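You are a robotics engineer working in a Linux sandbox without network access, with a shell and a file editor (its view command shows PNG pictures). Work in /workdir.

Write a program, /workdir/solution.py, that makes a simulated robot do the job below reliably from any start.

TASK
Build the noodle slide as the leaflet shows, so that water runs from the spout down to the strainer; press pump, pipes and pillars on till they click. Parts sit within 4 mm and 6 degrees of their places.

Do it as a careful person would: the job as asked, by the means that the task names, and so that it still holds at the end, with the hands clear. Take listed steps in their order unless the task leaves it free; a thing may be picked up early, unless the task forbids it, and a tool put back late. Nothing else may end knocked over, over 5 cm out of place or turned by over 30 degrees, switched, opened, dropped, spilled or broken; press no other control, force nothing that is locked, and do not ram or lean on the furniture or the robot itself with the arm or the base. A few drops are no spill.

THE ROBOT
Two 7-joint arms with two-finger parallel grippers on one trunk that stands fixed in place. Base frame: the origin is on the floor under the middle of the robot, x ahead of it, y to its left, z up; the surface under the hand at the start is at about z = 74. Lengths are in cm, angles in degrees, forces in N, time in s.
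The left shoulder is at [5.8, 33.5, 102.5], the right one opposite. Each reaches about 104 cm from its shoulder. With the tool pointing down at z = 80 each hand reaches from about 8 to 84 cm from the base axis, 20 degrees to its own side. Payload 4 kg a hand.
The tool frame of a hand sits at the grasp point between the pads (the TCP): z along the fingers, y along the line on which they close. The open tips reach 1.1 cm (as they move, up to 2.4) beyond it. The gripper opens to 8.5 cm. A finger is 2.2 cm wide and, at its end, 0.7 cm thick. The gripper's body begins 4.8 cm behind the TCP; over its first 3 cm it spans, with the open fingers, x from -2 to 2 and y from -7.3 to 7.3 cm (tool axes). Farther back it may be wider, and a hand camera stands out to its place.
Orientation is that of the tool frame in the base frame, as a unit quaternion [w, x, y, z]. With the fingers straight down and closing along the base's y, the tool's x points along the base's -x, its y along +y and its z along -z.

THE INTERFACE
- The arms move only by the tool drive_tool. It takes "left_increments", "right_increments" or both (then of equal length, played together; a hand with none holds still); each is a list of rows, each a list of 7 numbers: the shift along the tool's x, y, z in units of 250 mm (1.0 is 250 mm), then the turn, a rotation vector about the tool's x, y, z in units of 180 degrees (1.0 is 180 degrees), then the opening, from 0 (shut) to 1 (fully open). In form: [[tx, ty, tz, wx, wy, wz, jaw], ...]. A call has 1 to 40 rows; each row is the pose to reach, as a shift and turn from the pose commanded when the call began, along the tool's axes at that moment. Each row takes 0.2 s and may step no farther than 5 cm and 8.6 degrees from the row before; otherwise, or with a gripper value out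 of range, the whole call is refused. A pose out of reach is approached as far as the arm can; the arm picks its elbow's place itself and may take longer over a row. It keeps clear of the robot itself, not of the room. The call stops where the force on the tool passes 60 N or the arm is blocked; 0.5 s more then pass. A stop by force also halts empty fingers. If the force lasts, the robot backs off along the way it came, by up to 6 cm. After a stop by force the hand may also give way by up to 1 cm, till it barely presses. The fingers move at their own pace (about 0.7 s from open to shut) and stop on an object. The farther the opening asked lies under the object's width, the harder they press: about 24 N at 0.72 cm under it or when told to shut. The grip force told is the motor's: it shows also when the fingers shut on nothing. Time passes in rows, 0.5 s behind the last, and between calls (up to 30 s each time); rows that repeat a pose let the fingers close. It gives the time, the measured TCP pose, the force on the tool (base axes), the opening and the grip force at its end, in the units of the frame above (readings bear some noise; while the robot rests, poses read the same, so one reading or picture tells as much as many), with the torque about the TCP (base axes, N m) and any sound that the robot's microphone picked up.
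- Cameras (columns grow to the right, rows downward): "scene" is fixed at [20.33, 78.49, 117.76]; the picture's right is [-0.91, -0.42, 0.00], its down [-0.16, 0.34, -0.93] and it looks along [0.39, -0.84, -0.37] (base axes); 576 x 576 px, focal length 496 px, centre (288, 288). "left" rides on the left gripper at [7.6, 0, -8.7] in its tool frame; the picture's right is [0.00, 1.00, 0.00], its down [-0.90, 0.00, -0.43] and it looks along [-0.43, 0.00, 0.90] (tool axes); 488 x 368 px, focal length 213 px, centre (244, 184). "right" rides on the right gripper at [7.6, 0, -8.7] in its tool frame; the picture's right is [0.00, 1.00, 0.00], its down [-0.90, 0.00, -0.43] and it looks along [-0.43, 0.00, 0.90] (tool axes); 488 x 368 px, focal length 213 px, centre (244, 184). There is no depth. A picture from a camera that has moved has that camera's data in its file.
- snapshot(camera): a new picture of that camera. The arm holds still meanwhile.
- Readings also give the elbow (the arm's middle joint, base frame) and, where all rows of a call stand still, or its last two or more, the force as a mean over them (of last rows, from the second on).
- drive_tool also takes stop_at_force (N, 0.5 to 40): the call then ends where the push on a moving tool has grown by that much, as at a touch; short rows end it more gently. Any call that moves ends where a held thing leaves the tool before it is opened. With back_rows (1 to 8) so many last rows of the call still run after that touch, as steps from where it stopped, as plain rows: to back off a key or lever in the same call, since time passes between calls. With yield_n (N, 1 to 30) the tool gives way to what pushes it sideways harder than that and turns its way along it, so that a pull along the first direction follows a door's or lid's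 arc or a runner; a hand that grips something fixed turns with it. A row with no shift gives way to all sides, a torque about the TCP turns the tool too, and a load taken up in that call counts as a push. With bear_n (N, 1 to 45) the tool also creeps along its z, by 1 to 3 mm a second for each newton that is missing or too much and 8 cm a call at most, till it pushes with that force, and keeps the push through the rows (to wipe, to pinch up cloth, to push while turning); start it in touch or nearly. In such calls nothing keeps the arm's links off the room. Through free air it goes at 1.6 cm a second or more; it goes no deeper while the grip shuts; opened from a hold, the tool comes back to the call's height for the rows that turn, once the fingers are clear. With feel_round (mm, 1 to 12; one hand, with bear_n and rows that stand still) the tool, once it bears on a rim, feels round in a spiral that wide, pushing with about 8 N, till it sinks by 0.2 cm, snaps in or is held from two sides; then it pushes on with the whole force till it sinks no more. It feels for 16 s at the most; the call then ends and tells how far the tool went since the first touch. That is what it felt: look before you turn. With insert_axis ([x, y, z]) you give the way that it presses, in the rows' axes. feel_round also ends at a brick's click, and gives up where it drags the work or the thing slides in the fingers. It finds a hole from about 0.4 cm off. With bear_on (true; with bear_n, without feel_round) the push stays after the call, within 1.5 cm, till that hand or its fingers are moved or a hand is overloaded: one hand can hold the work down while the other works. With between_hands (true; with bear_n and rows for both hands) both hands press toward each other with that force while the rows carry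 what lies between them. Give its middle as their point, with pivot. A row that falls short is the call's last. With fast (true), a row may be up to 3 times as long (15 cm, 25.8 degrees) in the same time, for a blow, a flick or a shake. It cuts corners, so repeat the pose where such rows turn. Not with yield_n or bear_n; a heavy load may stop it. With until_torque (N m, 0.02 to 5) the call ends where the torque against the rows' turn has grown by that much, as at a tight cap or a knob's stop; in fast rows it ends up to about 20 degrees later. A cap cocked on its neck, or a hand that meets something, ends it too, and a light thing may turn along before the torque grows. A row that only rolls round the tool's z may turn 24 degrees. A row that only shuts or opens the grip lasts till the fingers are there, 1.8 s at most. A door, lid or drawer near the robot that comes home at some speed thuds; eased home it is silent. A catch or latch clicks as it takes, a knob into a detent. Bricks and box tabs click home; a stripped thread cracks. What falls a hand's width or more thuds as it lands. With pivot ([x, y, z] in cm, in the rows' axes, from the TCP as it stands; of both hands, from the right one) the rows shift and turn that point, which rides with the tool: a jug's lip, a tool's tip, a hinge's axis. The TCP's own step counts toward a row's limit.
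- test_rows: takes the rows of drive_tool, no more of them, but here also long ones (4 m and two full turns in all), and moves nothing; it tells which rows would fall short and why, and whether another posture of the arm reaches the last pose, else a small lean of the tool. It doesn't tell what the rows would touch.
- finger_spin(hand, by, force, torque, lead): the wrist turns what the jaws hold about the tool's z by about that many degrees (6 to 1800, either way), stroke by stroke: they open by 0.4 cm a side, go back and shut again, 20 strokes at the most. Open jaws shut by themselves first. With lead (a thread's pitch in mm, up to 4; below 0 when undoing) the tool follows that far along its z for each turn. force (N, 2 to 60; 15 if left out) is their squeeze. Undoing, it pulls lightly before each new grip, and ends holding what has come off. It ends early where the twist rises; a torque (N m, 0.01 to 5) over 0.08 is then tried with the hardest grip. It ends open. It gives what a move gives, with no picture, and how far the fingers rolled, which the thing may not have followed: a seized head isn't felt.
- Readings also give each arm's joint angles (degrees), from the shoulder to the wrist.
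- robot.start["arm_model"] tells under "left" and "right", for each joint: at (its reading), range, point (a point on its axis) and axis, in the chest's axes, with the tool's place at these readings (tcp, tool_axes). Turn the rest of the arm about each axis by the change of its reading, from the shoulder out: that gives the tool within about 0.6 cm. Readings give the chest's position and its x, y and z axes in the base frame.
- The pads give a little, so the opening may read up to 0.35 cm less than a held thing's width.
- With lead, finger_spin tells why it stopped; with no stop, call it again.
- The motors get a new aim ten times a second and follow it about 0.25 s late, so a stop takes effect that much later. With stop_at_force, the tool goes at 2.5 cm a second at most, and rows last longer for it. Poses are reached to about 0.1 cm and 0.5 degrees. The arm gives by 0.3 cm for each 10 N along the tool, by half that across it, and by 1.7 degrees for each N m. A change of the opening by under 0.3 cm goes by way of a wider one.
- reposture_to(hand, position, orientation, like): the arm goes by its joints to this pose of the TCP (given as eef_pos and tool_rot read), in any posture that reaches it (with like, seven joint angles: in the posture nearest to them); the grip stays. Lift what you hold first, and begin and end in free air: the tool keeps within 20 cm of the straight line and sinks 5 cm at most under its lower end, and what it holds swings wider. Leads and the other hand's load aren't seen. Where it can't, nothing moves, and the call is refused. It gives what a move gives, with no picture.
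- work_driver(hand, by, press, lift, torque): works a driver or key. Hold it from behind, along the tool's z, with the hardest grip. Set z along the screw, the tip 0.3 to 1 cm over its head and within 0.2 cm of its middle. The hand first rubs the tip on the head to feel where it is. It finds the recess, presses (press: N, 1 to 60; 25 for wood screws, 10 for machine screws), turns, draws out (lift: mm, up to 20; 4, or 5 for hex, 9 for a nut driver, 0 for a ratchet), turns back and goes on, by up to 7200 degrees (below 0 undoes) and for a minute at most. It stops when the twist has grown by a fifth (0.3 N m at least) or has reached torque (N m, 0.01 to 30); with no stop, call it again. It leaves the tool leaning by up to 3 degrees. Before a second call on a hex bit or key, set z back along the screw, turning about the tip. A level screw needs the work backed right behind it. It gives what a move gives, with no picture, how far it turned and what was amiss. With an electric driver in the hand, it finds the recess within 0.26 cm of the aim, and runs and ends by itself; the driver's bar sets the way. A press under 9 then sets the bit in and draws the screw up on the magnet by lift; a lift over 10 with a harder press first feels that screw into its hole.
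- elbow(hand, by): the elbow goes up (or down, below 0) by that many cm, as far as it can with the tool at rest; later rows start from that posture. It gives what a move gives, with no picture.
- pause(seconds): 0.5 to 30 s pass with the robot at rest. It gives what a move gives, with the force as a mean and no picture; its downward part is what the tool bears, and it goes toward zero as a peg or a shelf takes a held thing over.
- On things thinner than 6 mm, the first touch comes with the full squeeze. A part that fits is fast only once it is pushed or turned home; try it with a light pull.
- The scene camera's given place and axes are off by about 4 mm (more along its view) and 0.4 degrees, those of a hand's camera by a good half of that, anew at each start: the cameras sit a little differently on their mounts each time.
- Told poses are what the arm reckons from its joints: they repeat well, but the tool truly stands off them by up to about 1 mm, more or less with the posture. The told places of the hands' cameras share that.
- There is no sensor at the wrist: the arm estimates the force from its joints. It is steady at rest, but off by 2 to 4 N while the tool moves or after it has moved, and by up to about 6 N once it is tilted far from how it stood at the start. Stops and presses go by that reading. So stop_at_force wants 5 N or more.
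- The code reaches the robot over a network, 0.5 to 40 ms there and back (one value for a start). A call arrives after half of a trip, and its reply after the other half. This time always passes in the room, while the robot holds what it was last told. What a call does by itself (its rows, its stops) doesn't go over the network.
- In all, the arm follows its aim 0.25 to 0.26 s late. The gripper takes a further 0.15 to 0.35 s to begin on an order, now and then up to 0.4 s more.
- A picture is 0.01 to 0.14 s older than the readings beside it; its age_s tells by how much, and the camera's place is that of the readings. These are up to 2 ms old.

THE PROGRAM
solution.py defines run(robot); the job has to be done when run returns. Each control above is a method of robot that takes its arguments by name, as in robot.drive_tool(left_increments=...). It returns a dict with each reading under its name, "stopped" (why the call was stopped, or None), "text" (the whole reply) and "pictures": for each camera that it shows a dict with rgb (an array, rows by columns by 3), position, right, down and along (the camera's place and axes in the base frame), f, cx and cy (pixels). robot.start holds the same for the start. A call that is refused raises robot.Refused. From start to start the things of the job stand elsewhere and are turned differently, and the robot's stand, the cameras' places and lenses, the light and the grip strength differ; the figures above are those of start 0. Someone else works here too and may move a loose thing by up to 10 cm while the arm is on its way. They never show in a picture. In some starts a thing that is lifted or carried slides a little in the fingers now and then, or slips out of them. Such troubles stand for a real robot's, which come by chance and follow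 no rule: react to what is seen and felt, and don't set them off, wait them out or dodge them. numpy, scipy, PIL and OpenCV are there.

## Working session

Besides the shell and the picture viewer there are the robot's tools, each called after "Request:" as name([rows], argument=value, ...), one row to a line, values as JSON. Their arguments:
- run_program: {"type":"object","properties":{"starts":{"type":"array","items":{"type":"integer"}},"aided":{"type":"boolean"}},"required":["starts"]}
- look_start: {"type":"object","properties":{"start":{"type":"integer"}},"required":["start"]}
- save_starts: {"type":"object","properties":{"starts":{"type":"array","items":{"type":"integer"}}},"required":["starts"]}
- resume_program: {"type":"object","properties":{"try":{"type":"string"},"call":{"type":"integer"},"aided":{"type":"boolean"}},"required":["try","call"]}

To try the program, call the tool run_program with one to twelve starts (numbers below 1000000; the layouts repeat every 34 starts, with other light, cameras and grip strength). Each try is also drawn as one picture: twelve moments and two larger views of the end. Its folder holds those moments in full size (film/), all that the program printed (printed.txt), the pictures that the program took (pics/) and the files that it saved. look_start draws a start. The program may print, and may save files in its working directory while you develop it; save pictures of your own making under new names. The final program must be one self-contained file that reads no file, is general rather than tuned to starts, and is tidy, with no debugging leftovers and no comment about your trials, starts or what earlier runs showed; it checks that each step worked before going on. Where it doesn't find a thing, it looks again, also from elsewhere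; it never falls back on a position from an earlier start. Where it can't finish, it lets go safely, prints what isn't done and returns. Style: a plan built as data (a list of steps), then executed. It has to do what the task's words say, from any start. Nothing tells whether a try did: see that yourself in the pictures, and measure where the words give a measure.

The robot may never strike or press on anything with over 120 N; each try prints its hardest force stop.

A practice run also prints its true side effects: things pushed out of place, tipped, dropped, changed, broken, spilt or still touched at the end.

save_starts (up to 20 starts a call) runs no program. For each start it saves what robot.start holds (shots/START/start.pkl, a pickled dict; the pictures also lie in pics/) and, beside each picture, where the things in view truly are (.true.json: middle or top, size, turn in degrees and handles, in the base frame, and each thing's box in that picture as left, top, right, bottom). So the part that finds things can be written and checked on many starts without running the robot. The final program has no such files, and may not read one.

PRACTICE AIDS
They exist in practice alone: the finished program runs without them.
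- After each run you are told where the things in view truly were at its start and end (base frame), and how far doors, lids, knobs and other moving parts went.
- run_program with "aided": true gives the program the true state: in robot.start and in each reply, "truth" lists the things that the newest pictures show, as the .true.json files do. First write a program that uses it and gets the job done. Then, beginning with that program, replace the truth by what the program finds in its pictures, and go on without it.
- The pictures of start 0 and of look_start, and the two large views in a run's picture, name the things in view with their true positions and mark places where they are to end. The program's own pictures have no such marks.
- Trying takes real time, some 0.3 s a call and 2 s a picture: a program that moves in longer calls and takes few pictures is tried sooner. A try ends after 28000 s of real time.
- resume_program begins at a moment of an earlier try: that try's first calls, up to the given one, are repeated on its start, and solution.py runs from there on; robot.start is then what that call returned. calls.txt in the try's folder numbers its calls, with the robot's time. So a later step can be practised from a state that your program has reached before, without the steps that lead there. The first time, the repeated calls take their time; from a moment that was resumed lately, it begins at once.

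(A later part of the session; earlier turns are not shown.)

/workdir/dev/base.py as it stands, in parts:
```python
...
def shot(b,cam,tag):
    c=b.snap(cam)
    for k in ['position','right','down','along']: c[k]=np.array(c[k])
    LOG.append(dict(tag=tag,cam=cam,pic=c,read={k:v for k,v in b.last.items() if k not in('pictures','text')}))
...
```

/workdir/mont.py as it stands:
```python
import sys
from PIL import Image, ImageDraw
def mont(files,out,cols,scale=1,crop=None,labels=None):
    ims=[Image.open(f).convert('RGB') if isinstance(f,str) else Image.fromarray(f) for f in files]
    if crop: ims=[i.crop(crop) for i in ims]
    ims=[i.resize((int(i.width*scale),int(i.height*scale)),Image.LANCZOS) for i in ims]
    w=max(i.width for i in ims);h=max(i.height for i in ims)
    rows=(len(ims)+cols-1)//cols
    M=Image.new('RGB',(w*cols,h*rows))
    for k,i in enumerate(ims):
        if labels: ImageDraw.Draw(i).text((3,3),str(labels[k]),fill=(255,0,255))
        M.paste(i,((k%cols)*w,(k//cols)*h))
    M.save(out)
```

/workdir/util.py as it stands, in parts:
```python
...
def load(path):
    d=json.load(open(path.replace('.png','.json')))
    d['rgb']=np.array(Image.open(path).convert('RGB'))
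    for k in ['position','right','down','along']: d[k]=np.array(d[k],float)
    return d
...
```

View /workdir/v/a.png

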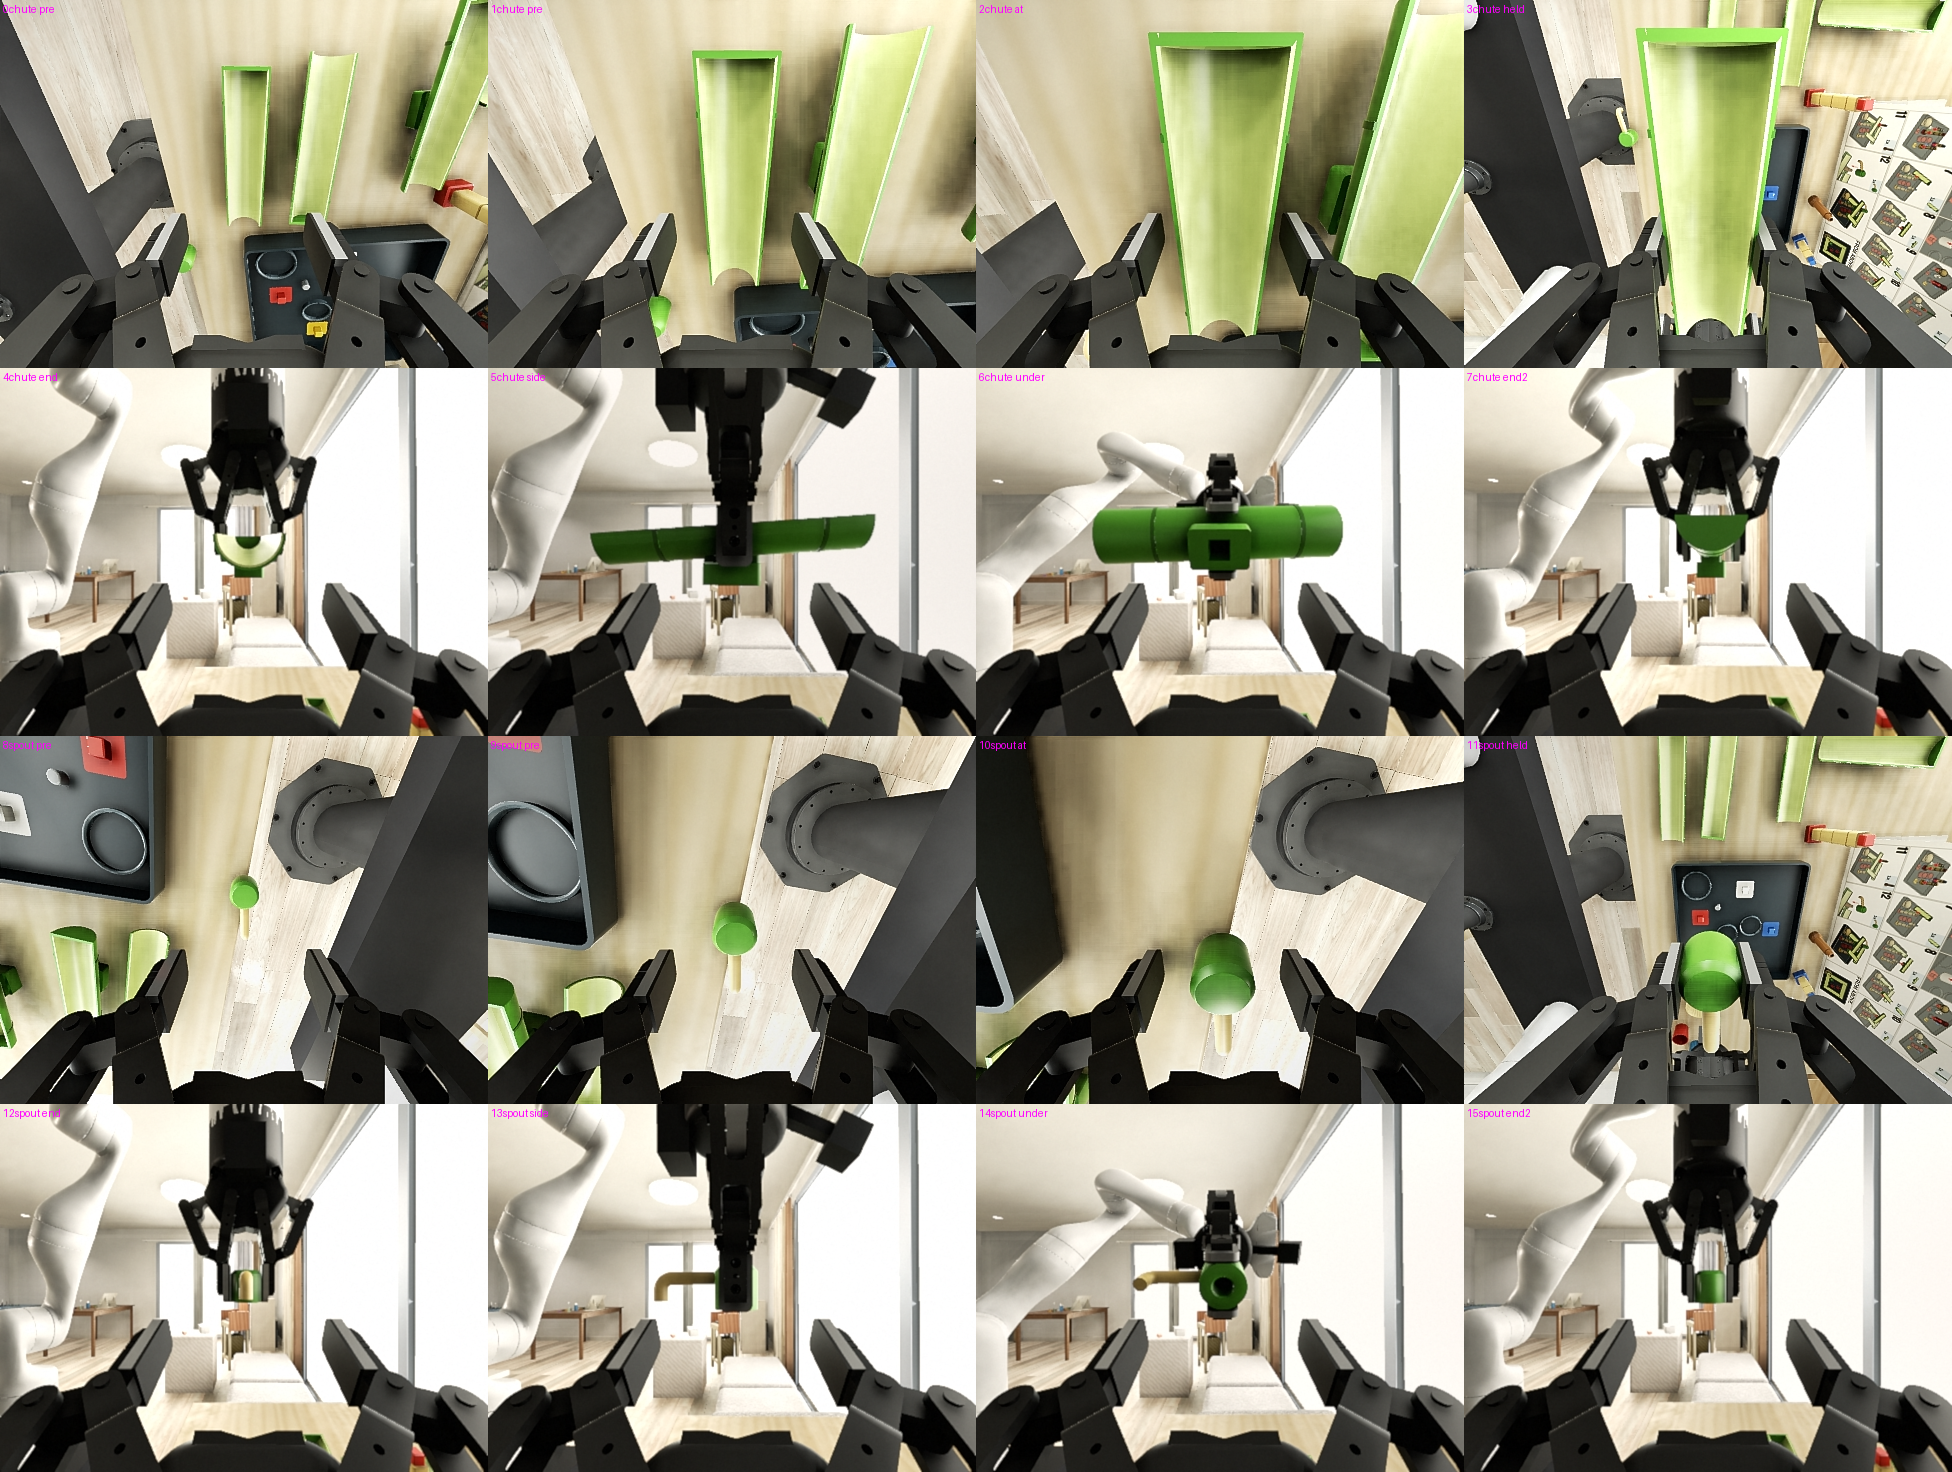

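View /workdir/v/b.png

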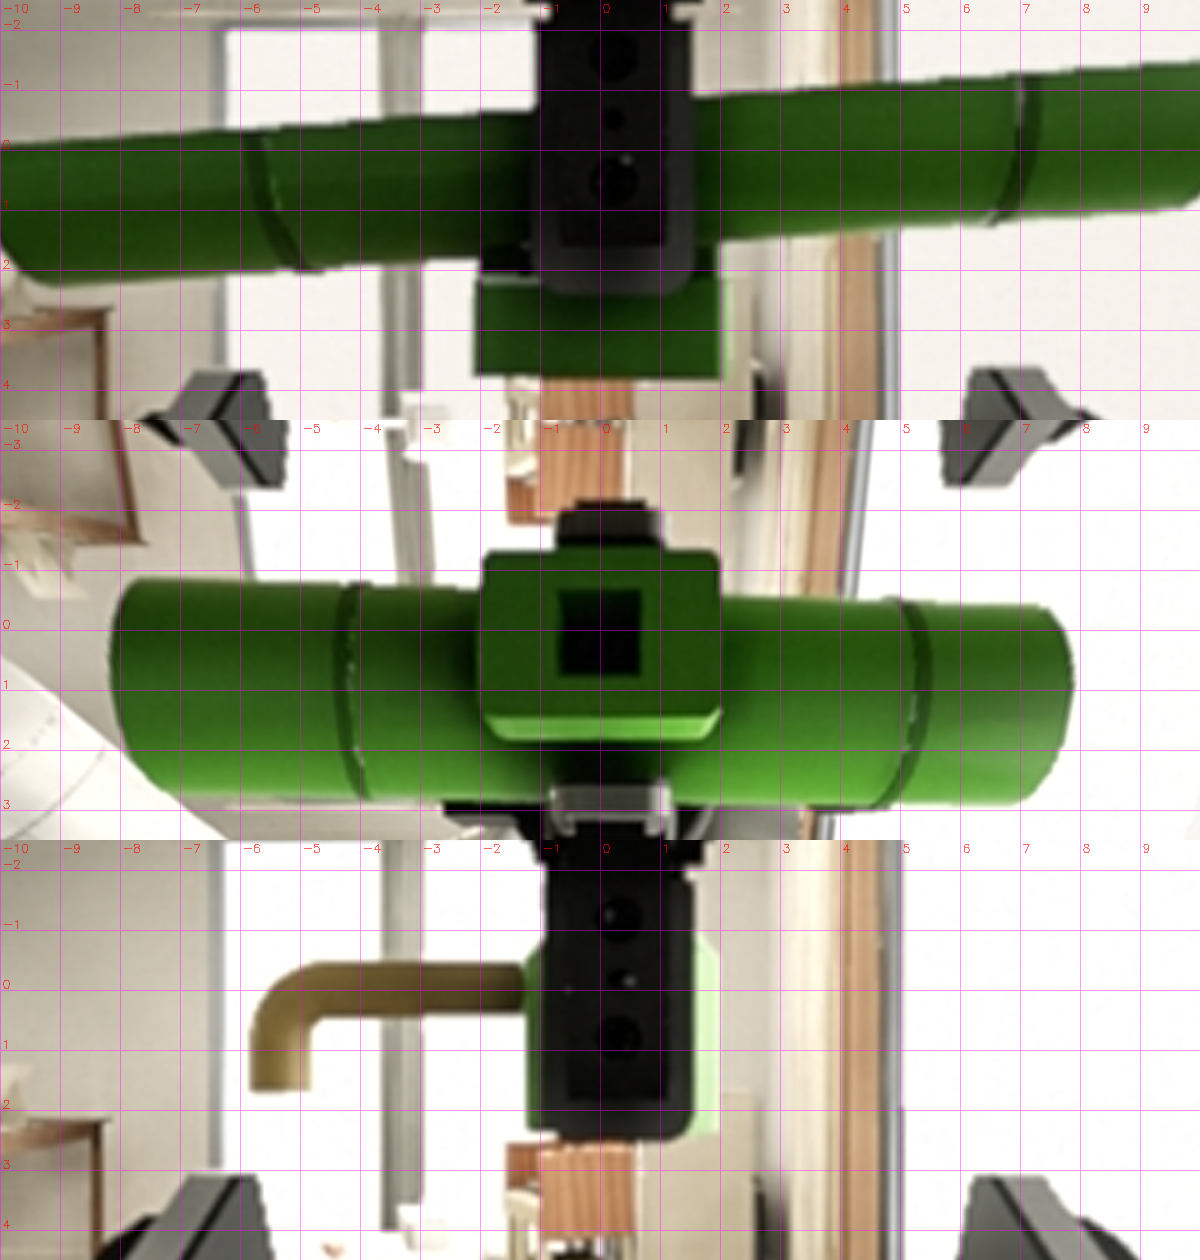

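```bash
cd /workdir; cat > dev/p1_shapes.py <<'E'
"""Builds the noodle slide in the order of its leaflet.

Every part is known as a small mesh. The hand cameras find the parts by fitting these meshes to
their pictures, a planner chooses hand, grip and path by reach and clearance, and each step of
PLAN is checked by feel and by sight before the next one begins. Lengths in cm, angles in degrees.
"""
import itertools

import cv2
import numpy as np
from scipy.spatial.transform import Rotation

# ---------------------------------------------------------------- poses (4 x 4 matrices)

UP = np.array([0.0, 0.0, 1.0])


def shift(x=0.0, y=0.0, z=0.0):
    pose = np.eye(4)
    pose[:3, 3] = x, y, z
    return pose


def turn(x=0.0, y=0.0, z=0.0):
    """The turn by a rotation vector."""
    pose = np.eye(4)
    pose[:3, :3] = cv2.Rodrigues(np.radians([x, y, z], dtype=float))[0]
    return pose


def twist(v):
    return shift(*v[:3]) @ turn(*v[3:6])


def inverse(pose):
    back = np.eye(4)
    back[:3, :3] = pose[:3, :3].T
    back[:3, 3] = -pose[:3, 3] @ pose[:3, :3]
    return back


def apply(pose, points):
    return np.asarray(points, float) @ pose[:3, :3].T + pose[:3, 3]


def rotation_vector(pose):
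    return Rotation.from_matrix(pose[:3, :3]).as_rotvec(degrees=True)


def turned_about(pose, point, vector):
    return shift(*point) @ turn(*vector) @ shift(*-np.asarray(point)) @ pose


def heading(pose):
    return np.degrees(np.arctan2(pose[1, 0] - pose[0, 1], pose[0, 0] + pose[1, 1]))


def lean(pose):
    return np.degrees(np.arccos(np.clip(pose[2, 2], -1, 1)))


def distance(a, b):
    return np.linalg.norm(a[:3, 3] - b[:3, 3])


def wrapped(angle, period=360.0):
    return (angle + period / 2) % period - period / 2


def unit(v):
    return v / (np.linalg.norm(v, axis=-1, keepdims=True) + 1e-12)


# ---------------------------------------------------------------- meshes

(WOOD, DARK, WHITE, RED, YELLOW, BLUE, CYAN, GREEN, LIME, BROWN, TAN) = range(11)


def lathe(profile, colour, sides=24, arc=360.0, start=0.0):
    """Triangles swept by a profile of (radius, height) that runs outward, up and inward."""
    angles = np.radians(start + np.linspace(0, arc, sides + 1))
    rings = np.array([[(r * np.cos(a), r * np.sin(a), z) for a in angles] for r, z in profile])
    a, b, c, d = rings[:-1, :-1], rings[:-1, 1:], rings[1:, 1:], rings[1:, :-1]
    triangles = np.stack([np.stack([a, b, c], 2), np.stack([a, c, d], 2)], 2).reshape(-1, 3, 3)
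    return triangles, np.repeat(np.broadcast_to(colour, len(profile) - 1), 2 * sides)


def square(profile, colour):
    """The same with a square section; the profile gives half widths."""
    return lathe([(r * np.sqrt(2), z) for r, z in profile], colour, 4, start=45)


def block(low, high, colour):
    triangles, colours = square([(0, 0), (0.5, 0), (0.5, 1), (0, 1)], colour)
    return (triangles + (0.5, 0.5, 0)) * np.subtract(high, low) + low, colours


def moved(pose, piece):
    return apply(pose, piece[0]), piece[1]


class Mesh:
    """Coloured triangles, the edges between them and a cloud of points on them."""

    def __init__(self, *pieces):
        corners = np.concatenate([p[0] for p in pieces])
        normals = np.cross(corners[:, 1] - corners[:, 0], corners[:, 2] - corners[:, 0])
        areas = np.linalg.norm(normals, axis=1) / 2
        real = areas > 1e-6
        self.corners, self.normals = corners[real], unit(normals[real])
        self.colours = np.concatenate([p[1] for p in pieces])[real]
        self.low, self.high = corners.min((0, 1)), corners.max((0, 1))
        self.middle = (self.low + self.high) / 2
        self.radius = np.linalg.norm(corners - self.middle, axis=2).max()

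        self.vertices, index = np.unique(self.corners.reshape(-1, 3).round(4) + 0.0, axis=0, return_inverse=True)
        sharing = {}
        for face, triple in enumerate(index.reshape(-1, 3)):
            for pair in itertools.combinations(sorted(triple), 2):
                sharing.setdefault(pair, []).append(face)
        self.ends = self.vertices[np.array(list(sharing))]
        self.sides = np.array([(faces[0], faces[-1]) for faces in sharing.values()])
        first, second = self.sides.T
        self.creases = ((np.sum(self.normals[first] * self.normals[second], 1) < 0.77)
                        | (self.colours[first] != self.colours[second]) | (first == second))

        random = np.random.default_rng(0)
        self.cloud_faces = random.choice(real.sum(), int(min(5 * areas.sum(), 4000)) + 20, p=areas[real] / areas[real].sum())
        mix = random.dirichlet((1, 1, 1), len(self.cloud_faces))
        self.cloud = np.einsum("nk,nkd->nd", mix, self.corners[self.cloud_faces])
E
cat > dev/p2_kit.py <<'E'


def pillar_mesh(height, colour):
    top = height - 1.3
    return Mesh(square([(0, 0), (1.6, 0), (1.6, 1.8), (1.0, 1.8), (1.0, top), (0.65, top), (0.65, height), (0, height)],
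                       [colour, colour, colour, TAN, TAN, colour, colour]))


def pipe_mesh(height, colour):
    top = height - 1.3
    return Mesh(lathe([(0, 0), (1.35, 0), (1.35, 1.65), (0.9, 2.1), (0.9, top), (0.65, top), (0.65, height),
                       (0.42, height), (0.42, top), (0, top)], [colour] * 7 + [DARK] * 2, 20))


def chute_mesh(P=(-9.0,9.0,4.1,4.0,0.3,2.2,1.95)):
    slope = shift(z=P[2]) @ turn(y=P[3]) @ turn(y=90)
    a,b,c,R,r=P[0],P[1],P[4],P[5],P[6]
    trough = lathe([(0, a-c), (R, a-c), (R, b), (r, b), (r, a), (0, a)],
                   [GREEN, GREEN, GREEN, LIME, GREEN], 12, 180, -90)
    rims = [block((0, side, a), (0.001, side + R-r, b), GREEN) for side in (-R, r)]
    rims.append(block((0, -R, a-c), (0.001, R, a), GREEN))
    return Mesh(*[moved(slope, piece) for piece in [trough] + rims],
                block((-2.0, -1.4, 0), (2.0, 1.4, 1.5), GREEN))


def spout_mesh():
    def tube(a, b):
        way = np.subtract(b, a)
        pose = shift(*a) @ turn(y=np.degrees(np.arctan2(way[0], way[2])))
        return moved(pose, lathe([(0.45, 0), (0.45, np.linalg.norm(way))], TAN, 12))
    bends = [(1.6, 0, 2.3), (4.9, 0, 2.3), (5.5, 0, 2.1), (5.8, 0, 1.5), (5.8, 0, 0.6)]
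    return Mesh(lathe([(0, 0), (1.6, 0), (1.6, 2.8), (1.3, 3.2), (0, 3.2)], GREEN),
                *[tube(a, b) for a, b in zip(bends, bends[1:])])

MESH=dict(
 pump=Mesh(lathe([(0,0),(1.8,0),(1.8,3.3),(1.6,3.5),(0.65,3.5),(0.65,4.8),(0.42,4.8),(0.42,3.5),(0,3.5)],[WHITE]*6+[DARK]*2)),
 sleeve=Mesh(lathe([(1.9,0),(2.15,0),(2.15,2.8),(1.9,2.8),(1.9,0)],CYAN)),
 pot=Mesh(lathe([(0,0),(2.2,0),(2.2,0.8),(2.5,4),(2.3,4),(2.0,0.3),(0,0.3)],RED)),
 strainer=Mesh(lathe([(0,0),(2.8,0),(2.8,0.8),(3.87,4),(3.67,4),(2.6,0.8),(0,0.8)],TAN,32)),
 green=pipe_mesh(11.8,GREEN), brown=pipe_mesh(8.6,BROWN),
 red=pillar_mesh(16.8,RED),yellow=pillar_mesh(12.8,YELLOW),blue=pillar_mesh(8.8,BLUE),white=pillar_mesh(4.8,WHITE),
 chute=chute_mesh(),spout=spout_mesh())
E
cat > dev/p3_sight.py <<'E'


# ---------------------------------------------------------------- pictures and fitting

def finger_tip(opening):
    """How far the finger tips reach beyond the TCP."""
    return np.sqrt(5.715 ** 2 - (opening / 2 - 0.6) ** 2) - 3.3


def hand_boxes(opening):
    """The hand as boxes (low corner, high corner) in the tool frame; the pads come first."""
    half, tip = opening / 2, finger_tip(opening)
    finger = [((-1.1, half, tip - 3.8), (1.1, half + 0.75, tip)),
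              ((-1.15, half + 0.7, tip - 3.8), (1.15, half + 1.45, tip - 0.5)),
              ((-1.6, half + 0.3, tip - 5.6), (1.6, half + 2.0, tip - 3.8)),
              ((-1.0, half + 1.0, tip - 6.0), (1.0, half + 3.6, tip - 4.2)),
              ((-2.0, min(half, 2.0) + 0.1, -9.5), (2.0, half + 1.0, tip - 5.6)),
              ((-1.0, 2.0, -9.5), (1.0, 7.3, tip - 6.0))]
    boxes = [box for low, high in finger for box in ((low, high), ((low[0], -high[1], low[2]), (high[0], -low[1], high[2])))]
    return np.array(boxes + [((-2.0, -4.3, -9.5), (2.0, 4.3, -4.8)),
                             ((-5.6, -2.0, -11.8), (-3.0, 2.0, -8.0)),
                             ((-3.9, -3.9, -36.0), (3.9, 3.9, -9.4)),
                             ((3.5, -1.6, -12.5), (10.0, 1.6, -8.2)),
                             ((3.5, -4.6, -19.0), (8.0, 4.6, -12.8))])


class Picture:
    """A hand camera's picture with the pose and the opening that the hand had."""

    def __init__(self, shot, tool, opening, mount):
        self.rgb = np.asarray(shot["rgb"], np.float32)
        self.height, self.width = self.rgb.shape[:2]
        self.focal, self.centre = shot["f"], np.array([shot["cx"], shot["cy"]]) - 0.5
        self.told = np.eye(4)
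        self.told[:3] = np.transpose([shot[key] for key in ("right", "down", "along", "position")])
        self.told[:3, :3] = Rotation.from_matrix(self.told[:3, :3]).as_matrix()
        self.tool, self.opening, self.mount = tool, opening, mount
        red, green, blue = cv2.split(cv2.GaussianBlur(self.rgb, (0, 0), 0.6))
        self.tones = cv2.merge([(red + green + blue) / 3, 1.3 * (red - green), (red + green) / 2 - blue])
        self.free = self.unblocked()

    @property
    def pose(self):
        return self.told @ twist(self.mount)

    def pixels(self, points):
        """Where points given in the camera's frame show."""
        return points[..., :2] / np.maximum(points[..., 2:], 0.5) * self.focal + self.centre

    def unblocked(self):
        free = np.ones((self.height, self.width), np.uint8)
        view = inverse(self.pose) @ self.tool
        for low, high in hand_boxes(self.opening)[:-4]:
            corners = self.pixels(apply(view, list(itertools.product(*zip(low, high)))))
            cv2.fillConvexPoly(free, cv2.convexHull(corners.round().astype(np.int32)), 0)
        return cv2.erode(free, np.ones((5, 5), np.uint8), borderValue=0)

    def sample(self, image, pixels, how=cv2.INTER_LINEAR):
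        flat = pixels.reshape(-1, 2).astype(np.float32)
        padded = np.resize(flat, (-(-len(flat) // 1024) * 1024, 2)).reshape(-1, 1024, 2)
        values = cv2.remap(image, padded, None, how).reshape(-1, *image.shape[2:])
        return values[:len(flat)].reshape(pixels.shape[:-1] + image.shape[2:])

    def shows(self, pixels):
        return self.sample(self.free, pixels, cv2.INTER_NEAREST) > 0


def first_hits(rays, corners):
    """For rays from the origin: the multiple of each that first meets a triangle, and which."""
    a, b, c = corners.transpose(1, 0, 2)
    edges = np.stack([np.cross(b, c), np.cross(c, a), np.cross(a, b)]).astype(np.float32)
    shares = rays.astype(np.float32) @ edges.transpose(0, 2, 1)
    within = (shares.min(0) >= 0) | (shares.max(0) <= 0)
    with np.errstate(divide="ignore", invalid="ignore"):
        depths = np.sum(a * edges[0], 1).astype(np.float32) / shares.sum(0)
    depths = np.where(within & (depths > 0), depths, np.inf)
    return depths.min(1), depths.argmin(1)


def unhidden(points, solids):
    """Which points no solid hides; points and the solids' poses are in the camera's frame."""
    seen = np.ones(len(points), bool)
    ranges = np.linalg.norm(points, axis=1)
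    for mesh, view in solids:
        middle = apply(view, mesh.middle)
        near = seen & (np.linalg.norm(np.cross(points, middle), axis=1) < mesh.radius * ranges)
        if near.any():
            depths = first_hits(points[near], apply(view, mesh.corners))[0]
            seen[near] = depths > 1 - 0.15 / ranges[near]
    return seen


def outline(picture, mesh, view, spacing=3.0):
    """Points on the mesh's visible edges, and the edges' normals in the picture."""
    eye = inverse(view)[:3, 3]
    facing = np.sum((eye - mesh.corners[:, 0]) * mesh.normals, 1)[mesh.sides] > 0
    ends = mesh.ends[(facing[:, 0] != facing[:, 1]) | (mesh.creases & facing.any(1))]
    ends = ends[(apply(view, ends)[..., 2] > 2).all(1)]
    pixels = picture.pixels(apply(view, ends))
    spans = pixels[:, 1] - pixels[:, 0]
    marks = np.concatenate([[0], np.cumsum(np.minimum(np.linalg.norm(spans, axis=1), 600))])
    along = np.arange(spacing / 2, marks[-1], spacing)
    edge = np.searchsorted(marks, along) - 1
    share = ((along - marks[edge]) / np.diff(marks)[edge])[:, None]
    points = ends[edge, 0] * (1 - share) + ends[edge, 1] * share
    seen = unhidden(apply(view, points), [(mesh, view)])
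    return points[seen], unit(spans[edge][seen][:, ::-1] * (1, -1))


def edge_matches(picture, mesh, view, reach, others=()):
    """For points on the mesh's edges: the nearest edge in the picture, and its strength (0 to 1)."""
    points, normals = outline(picture, mesh, view)
    seen = apply(view, points)
    pixels = picture.pixels(seen)
    if len(points):
        keep = picture.shows(pixels) & unhidden(seen, others)
        points, normals, pixels = points[keep], normals[keep], pixels[keep]
    if not len(points):
        return points, normals, np.zeros(0), np.zeros(0)
    steps = np.arange(-reach - 1.25, reach + 1.3, 0.5)
    lines = pixels[:, None] + steps[:, None] * normals[:, None]
    beside = normals[:, None, ::-1] * (1, -1)
    tones = sum(picture.sample(picture.tones, lines + k * beside) for k in (-1, 0, 1)) / 3
    slopes = np.linalg.norm(tones[:, 3:] - tones[:, :-3], axis=2)
    before, here, after = slopes[:, :-2], slopes[:, 1:-1], slopes[:, 2:]
    places = steps[1:-4] + 0.75
    peaks = (here >= before) & (here > after) & picture.shows(lines[:, 2:-3])
    merit = peaks * here / (here + 40) * np.exp(-0.7 * (places / reach) ** 2)
    pick = np.arange(len(points)), merit.argmax(1)
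    offsets = places[pick[1]] + 0.25 * (before[pick] - after[pick]) / np.minimum(before[pick] - 2 * here[pick] + after[pick], -1e-3)
    strength = peaks[pick] * here[pick] ** 2 / (here[pick] ** 2 + 18 ** 2)
    return points, normals, np.sum(pixels * normals, 1) + np.clip(offsets, -reach - 1, reach + 1), strength


def fit(mesh, pictures, views_of, spread, reaches=(4, 2.5, 1.5), others=(), start=None):
    """Finds the numbers x for which the mesh, seen from views_of(x), lies on the pictures' edges.

    spread tells how far from zero each number is expected. Returns x and the share of the
    mesh's edges that the pictures confirm.
    """
    spread = np.asarray(spread, float)
    x = np.zeros(len(spread)) if start is None else np.array(start, float)
    support = 0.0
    for reach in reaches:
        matches = [edge_matches(picture, mesh, view, reach, [(m, inverse(picture.pose) @ pose) for m, pose in others])
                   for picture, view in zip(pictures, views_of(x))]
        strength = np.concatenate([match[3] for match in matches])
        if len(strength) < 12:
            return x, 0.0

        def misses(x):
            return np.concatenate([np.sum(picture.pixels(apply(view, points)) * normals, 1) - found for picture, view,
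                                   (points, normals, found, _) in zip(pictures, views_of(x), matches)])

        miss = misses(x)
        slopes = np.transpose([(misses(x + step) - miss) * 100 for step in np.diag(spread / 100)])
        for scale in (0.6 * reach, 0.4 * reach, 0.3 * reach, 0.3 * reach):
            weighted = slopes.T * strength / (1 + (miss / scale) ** 2) / (4 * scale ** 2)
            step = np.linalg.solve(weighted @ slopes + np.eye(len(x)), -weighted @ miss - x / spread)
            x, miss = x + step * spread, miss + slopes @ step
        support = np.mean(strength * np.exp(-(miss / 1.2) ** 2))
    return x, support
E
cat > dv.py <<'E'
import pickle,json,glob,sys,time
from mont import *
def lib(*names):
    return ''.join(open(f'/workdir/dev/{n}.py').read() for n in names)
exec(compile(lib('p1_shapes','p2_kit','p3_sight'),'lib','exec'))
def tool_of(read,h):
    q=read[h+'_tool_rot'];T=np.eye(4);T[:3,:3]=Rotation.from_quat([q[1],q[2],q[3],q[0]]).as_matrix();T[:3,3]=read[h+'_eef_pos'];return T
def mkpic(l,mount):
    return Picture(l['pic'],tool_of(l['read'],l['cam']),l['read'][l['cam']+'_grip_width'],mount[l['cam']])
def overlay(pic,solids,scale=3,crop=None,pad=14,free=True):
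    im=cv2.resize(np.clip(pic.rgb,0,255).astype(np.uint8),None,fx=scale,fy=scale,interpolation=cv2.INTER_CUBIC)
    vs=[(m,inverse(pic.pose)@T) for m,T in solids];allp=[]
    for m,v in vs:
        pts,n=outline(pic,m,v,2.0)
        if not len(pts): continue
        P=apply(v,pts);px=pic.pixels(P)
        ok=unhidden(P,vs)&(pic.shows(px)|(not free));allp.append(px[ok])
        for u in px[ok]: cv2.circle(im,tuple(int(k) for k in (u+.5)*scale*16-8),10,(255,0,255),-1,cv2.LINE_AA,4)
    if free:
        cs,_=cv2.findContours(cv2.resize(pic.free,None,fx=scale,fy=scale,interpolation=cv2.INTER_NEAREST),cv2.RETR_LIST,cv2.CHAIN_APPROX_NONE);cv2.drawContours(im,cs,-1,(0,255,255),1)
    if crop is True and allp and len(allp[0]):
        a=allp[0];lo=np.maximum(a.min(0)-pad,0)*scale;hi=(a.max(0)+pad)*scale
        im=im[int(lo[1]):int(hi[1]),int(lo[0]):int(hi[0])]
    elif crop and crop is not True: im=im[crop[1]*scale:crop[3]*scale,crop[0]*scale:crop[2]*scale]
    return im.copy()
NAMES={'green chute':'chute','blue filter sleeve':'sleeve','water spout':'spout','noodle strainer':'strainer','red relish pot':'pot','red pillar':'red','yellow pillar':'yellow','blue pillar':'blue','white pillar':'white','little white pump':'pump','long green pipe':'green','short brown pipe':'brown'}
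def truepose(t):
    k=NAMES[t['name']];m=MESH[k]
    return k,shift(t['centre'][0],t['centre'][1],t['foot_top_z'][0])@turn(z=t['yaw'])@shift(-m.middle[0],0,0)
E
cat > t1.py <<'E'
from dv import *
from scipy.optimize import least_squares
L4=pickle.load(open('runs/004_start0/log.pkl','rb'));L5=pickle.load(open('runs/005_start0/log.pkl','rb'));L6=pickle.load(open('runs/006_start0/log.pkl','rb'))
mount={'left':np.zeros(6),'right':np.zeros(6)}
LL=[L4[i] for i in (0,1,2,3,4,5,6,8)]+[L5[i] for i in (26,27,28,29)]+[L6[11]]
pics=[mkpic(l,mount) for l in LL]
P0=dict(rx=-8.9,ry=2.0,yx=-2.0,yy=-8.1,bx=8.2,by=-1.1,wx=1.1,wy=8.9,px=-4.6,py=5.2,sx=-9.7,sy=10.3,ax=-2.6,ay=-2.0,cx=3.3,cy=0.2,
 fl=0.4,pl=1.8,ph=0.0,peg=0.65,pz=1.3,pr=.65,Ro=3.3,Ri=3.0,ro=2.7,ri=2.4,rh=.6,W=15,w=14.6,H=3.6)
keys=list(P0)
def tray(p):
    p=dict(zip(keys,p));f=p['fl'];pcs=[]
    for k,c in zip('rybw',(RED,YELLOW,BLUE,WHITE)):
        pcs.append(moved(shift(p[k+'x'],p[k+'y'],f),square([(p['pl'],0),(p['peg'],0),(p['peg'],p['pz']),(0,p['pz'])],c)))
    pcs.append(moved(shift(p['px'],p['py'],f),lathe([(p['pr'],0),(p['pr'],p['pz']),(0,p['pz'])],WHITE,16)))
    for k,a,b in (('s','Ro','Ri'),('a','ro','ri'),('c','ro','ri')):
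        pcs.append(moved(shift(p[k+'x'],p[k+'y'],f),lathe([(p[a],0),(p[a],p['rh']),(p[b],p['rh']),(p[b],0)],DARK,32)))
    pcs.append(square([(p['W'],0),(p['W'],p['H']),(p['w'],p['H']),(p['w'],f)],DARK))
    return pcs
if __name__=='__main__':
  p=np.array([P0[k] for k in keys],float);x=np.zeros(15)
  def views(x): 
    T=shift(56.5+x[12],-3.1+x[13],74)@turn(z=x[14])
    return [inverse(pc.told@twist(x[:6] if l['cam']=='left' else x[6:12]))@T for pc,l in zip(pics,LL)]
  for reach in (8,6,5,4,3,2,2,1.5):
    m=Mesh(*tray(p));base=np.concatenate([q[0] for q in tray(p)]).reshape(-1,3)
    D=np.stack([(np.concatenate([q[0] for q in tray(p+e*1e-3)]).reshape(-1,3)-base)*1e3 for e in np.eye(len(p))],-1)
    from scipy.spatial import cKDTree
    tree=cKDTree(base);M=[]
    E=m.ends;Da=D[tree.query(E[:,0])[1]];Db=D[tree.query(E[:,1])[1]]
    for pc,v in zip(pics,views(x)):
        pts,n,f,s=edge_matches(pc,m,v,reach)
        d=E[:,1]-E[:,0];t=np.clip(np.einsum('ned,ed->ne',pts[:,None]-E[:,0],d)/(d*d).sum(1),0,1)
        e=np.linalg.norm(pts[:,None]-E[:,0]-t[...,None]*d,axis=2).argmin(1);t=t[np.arange(len(e)),e][:,None,None]
        s=s*np.where(np.abs(pts[:,:2]).max(1)>14.2,.3,1)
        M.append((pts,n,f,s,Da[e]*(1-t)+Db[e]*t))
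    def res(z):
        r=[(np.sum(pc.pixels(apply(v,pts+J@z[15:]))*n,1)-f)*np.sqrt(s) for pc,v,(pts,n,f,s,J) in zip(pics,views(z[:15]),M)]
        return np.concatenate(r+[z[15:]*1.,z[:15]*.3])
    o=least_squares(res,np.r_[x,np.zeros(len(p))],loss='cauchy',f_scale=reach*.3);x=o.x[:15];p=p+o.x[15:]
    print(reach,np.median(np.abs(o.fun)))
  print(x.round(2));print({k:float(round(v,2)) for k,v in zip(keys,p)})
  mount['left'][:]=x[:6];mount['right'][:]=x[6:12];pickle.dump(mount,open('mount0.pkl','wb'))
  pics=[mkpic(l,mount) for l in LL]
  T=shift(56.5+x[12],-3.1+x[13],74)@turn(z=x[14]);m=Mesh(*tray(p))
  mont([overlay(pics[i],[(m,T)],2) for i in (0,4,8,9)],'v/a.png',2)
E
python3 t1.py
```

```text
8 0.8374665549191549
6 0.5521884364944019
5 0.4015739186388297
4 0.24611397414860997
3 0.22524891544585762
2 0.16437018328509617
2 0.1667215931325579
1.5 0.1414878593437633
[-0.11 -0.15  0.35  0.14 -0.1   0.32 -0.02  0.08  0.16 -0.14 -0.52  0.15
  0.53 -0.22 -0.02]
{'rx': -9.11, 'ry': 1.83, 'yx': -2.19, 'yy': -8.3, 'bx': 7.92, 'by': -1.38, 'wx': 1.0, 'wy': 8.73, 'px': -5.09, 'py': 4.76, 'sx': -9.78, 'sy': 9.89, 'ax': -2.82, 'ay': -2.14, 'cx': 2.79, 'cy': 0.05, 'fl': 0.48, 'pl': 1.93, 'ph': 0.0, 'peg': 0.68, 'pz': 1.06, 'pr': 0.61, 'Ro': 3.03, 'Ri': 3.23, 'ro': 2.4, 'ri': 2.45, 'rh': 0.58, 'W': 14.59, 'w': 14.61, 'H': 3.48}
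```

View /workdir/v/a.png

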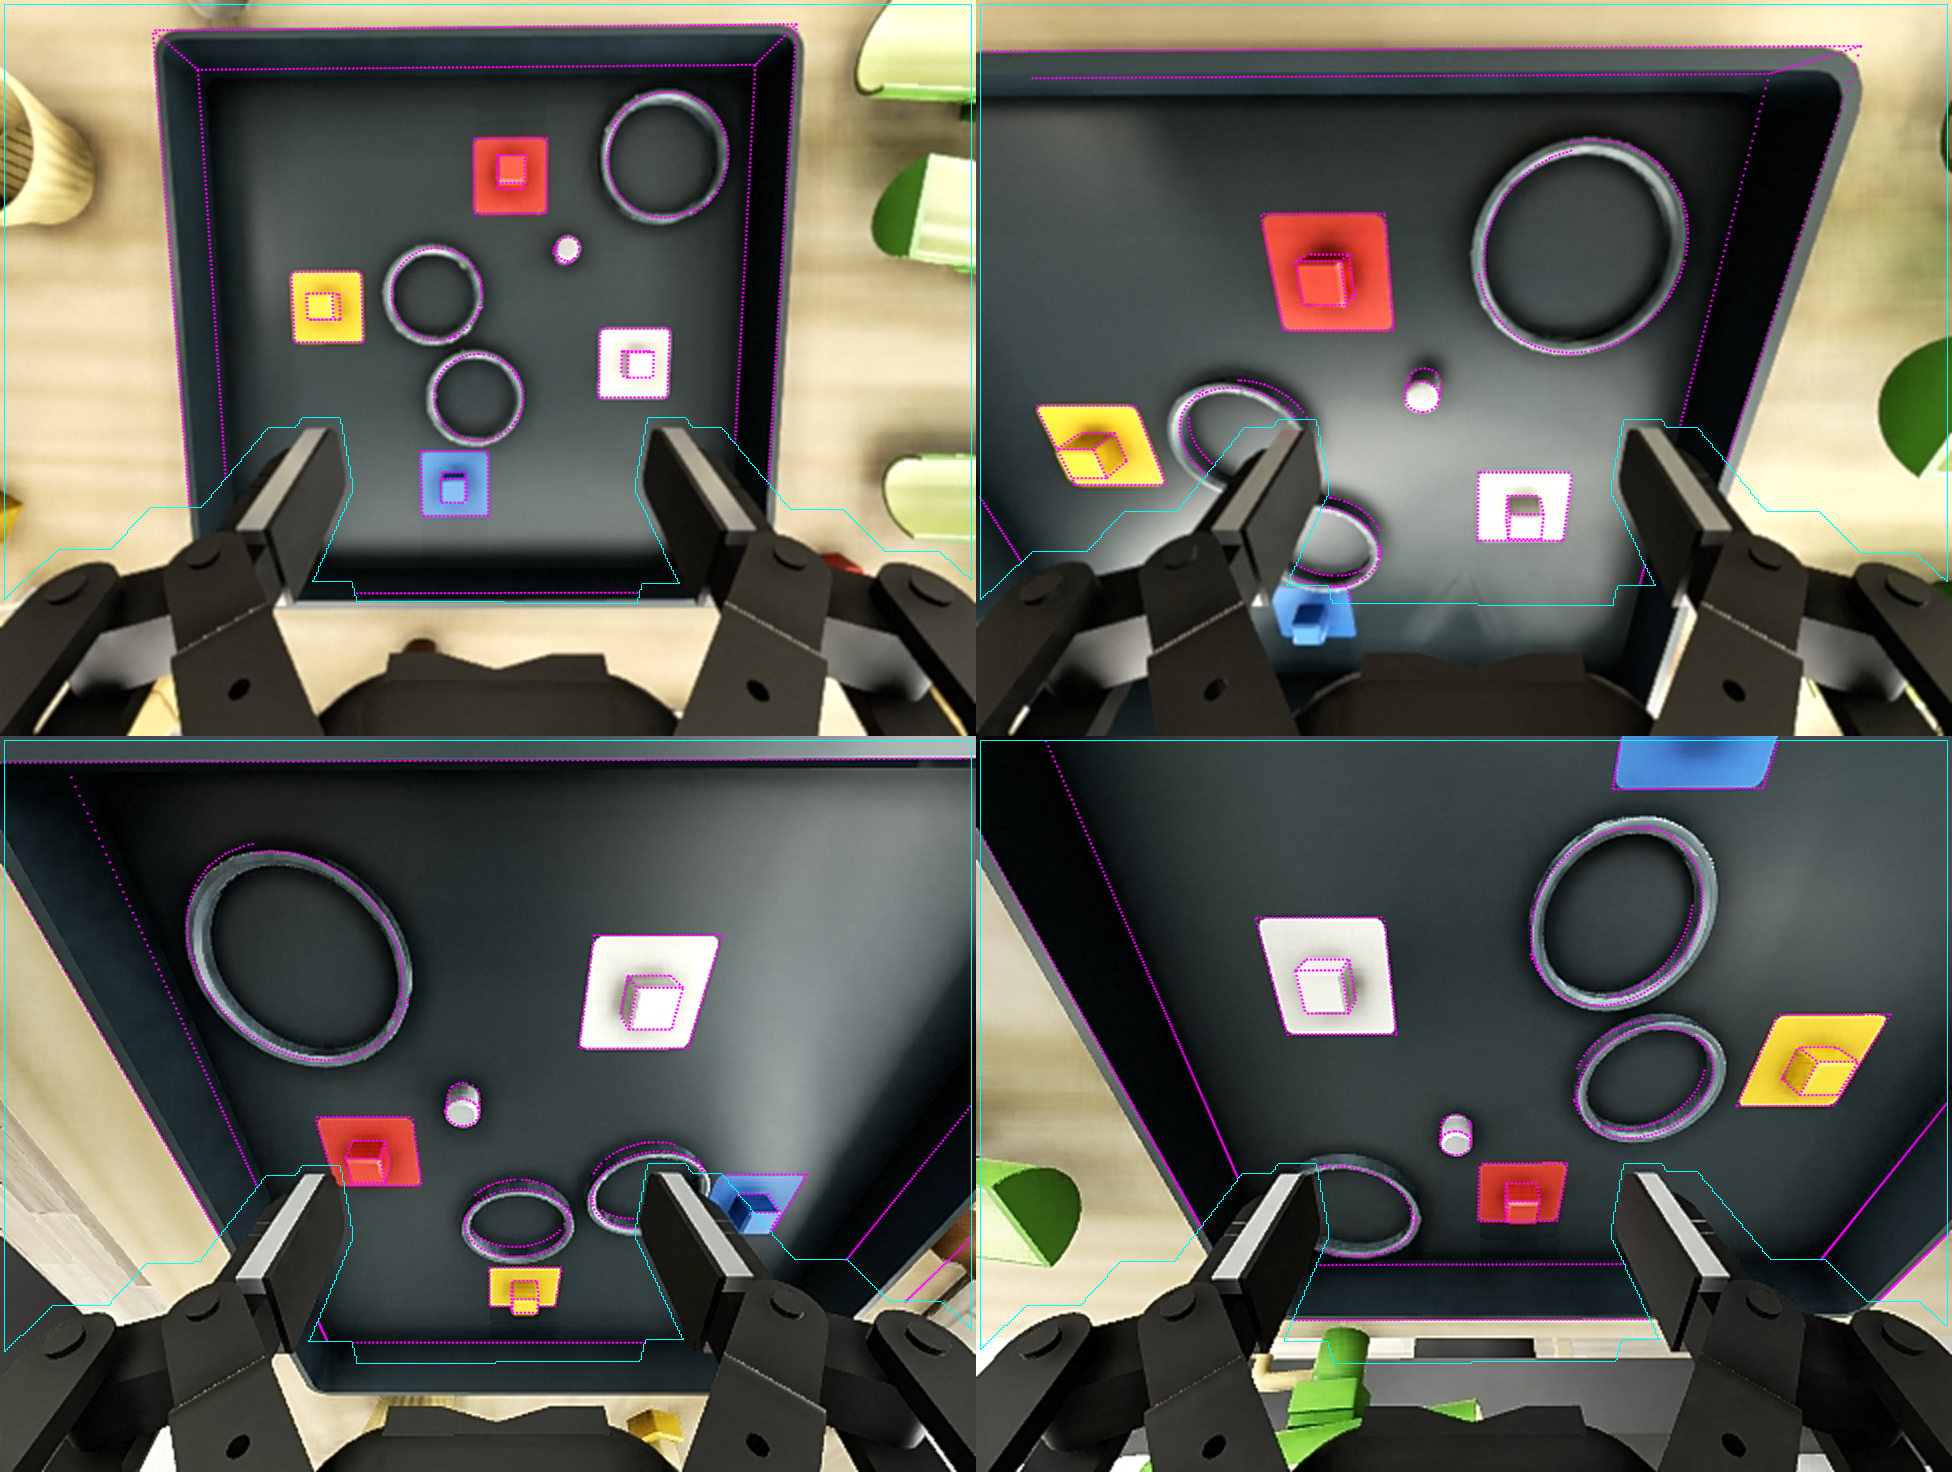

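```bash
cd /workdir; cat > t2.py <<'E'
from dv import *
from t1 import LL
mount=pickle.load(open('mount0.pkl','rb'))
pics=[mkpic(l,mount) for l in LL]
T=shift(56.435,-3.10,74)@turn(z=-.02)
def ortho(pc,z,s=28,R=16):
    a=np.arange(-R,R,1/s);X,Y=np.meshgrid(a,a);P=np.stack([X,Y,X*0+z],-1)
    u=pc.pixels(apply(inverse(pc.pose)@T,P)).astype(np.float32)
    return cv2.remap(pc.rgb,u,None,cv2.INTER_CUBIC),cv2.remap(pc.free,u,None,cv2.INTER_NEAREST)
out=[]
for z in (0.5,1.1,3.5):
    o=[ortho(p,z) for p in pics[:4]+pics[8:11]]
    im=sum(a*b[...,None] for a,b in o)/np.maximum(sum(b for a,b in o),1)[...,None]
    out.append(np.clip(im,0,255).astype(np.uint8))
mont(out[1:],'v/a.png',2)
# radial profile fits of the bright ring top
from scipy.optimize import minimize
for c0,r0 in (((-9.2,9.6),3.25),((-2.2,-2.3),2.6),((3.4,-.2),2.6)):
    a=np.linspace(0,2*np.pi,120,endpoint=False)
    def f(x):
        s=0
        for pc in pics[:7]+pics[8:11]:
            P=lambda r: pc.pixels(apply(inverse(pc.pose)@T,np.stack([x[0]+r*np.cos(a),x[1]+r*np.sin(a),a*0+x[3]],1)))
            g=lambda r: pc.sample(pc.tones,P(r))[:,0]
            s+=np.sum((g(x[2])-.5*g(x[2]+.35)-.5*g(x[2]-.35))*pc.shows(P(x[2])))
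        return -s
    o=minimize(f,[*c0,r0,1.0],method='Nelder-Mead',options=dict(initial_simplex=np.r_[[[*c0,r0,1.0]],np.array([*c0,r0,1.0])+np.eye(4)*.15]));print(o.x.round(2),o.fun)
E
python3 t2.py
```

```text
[-9.11  9.53  3.06  1.15] -102690.84375
[-2.11 -2.54  2.45  1.14] -118150.6640625
[ 3.51 -0.36  2.46  1.11] -106080.5859375
```

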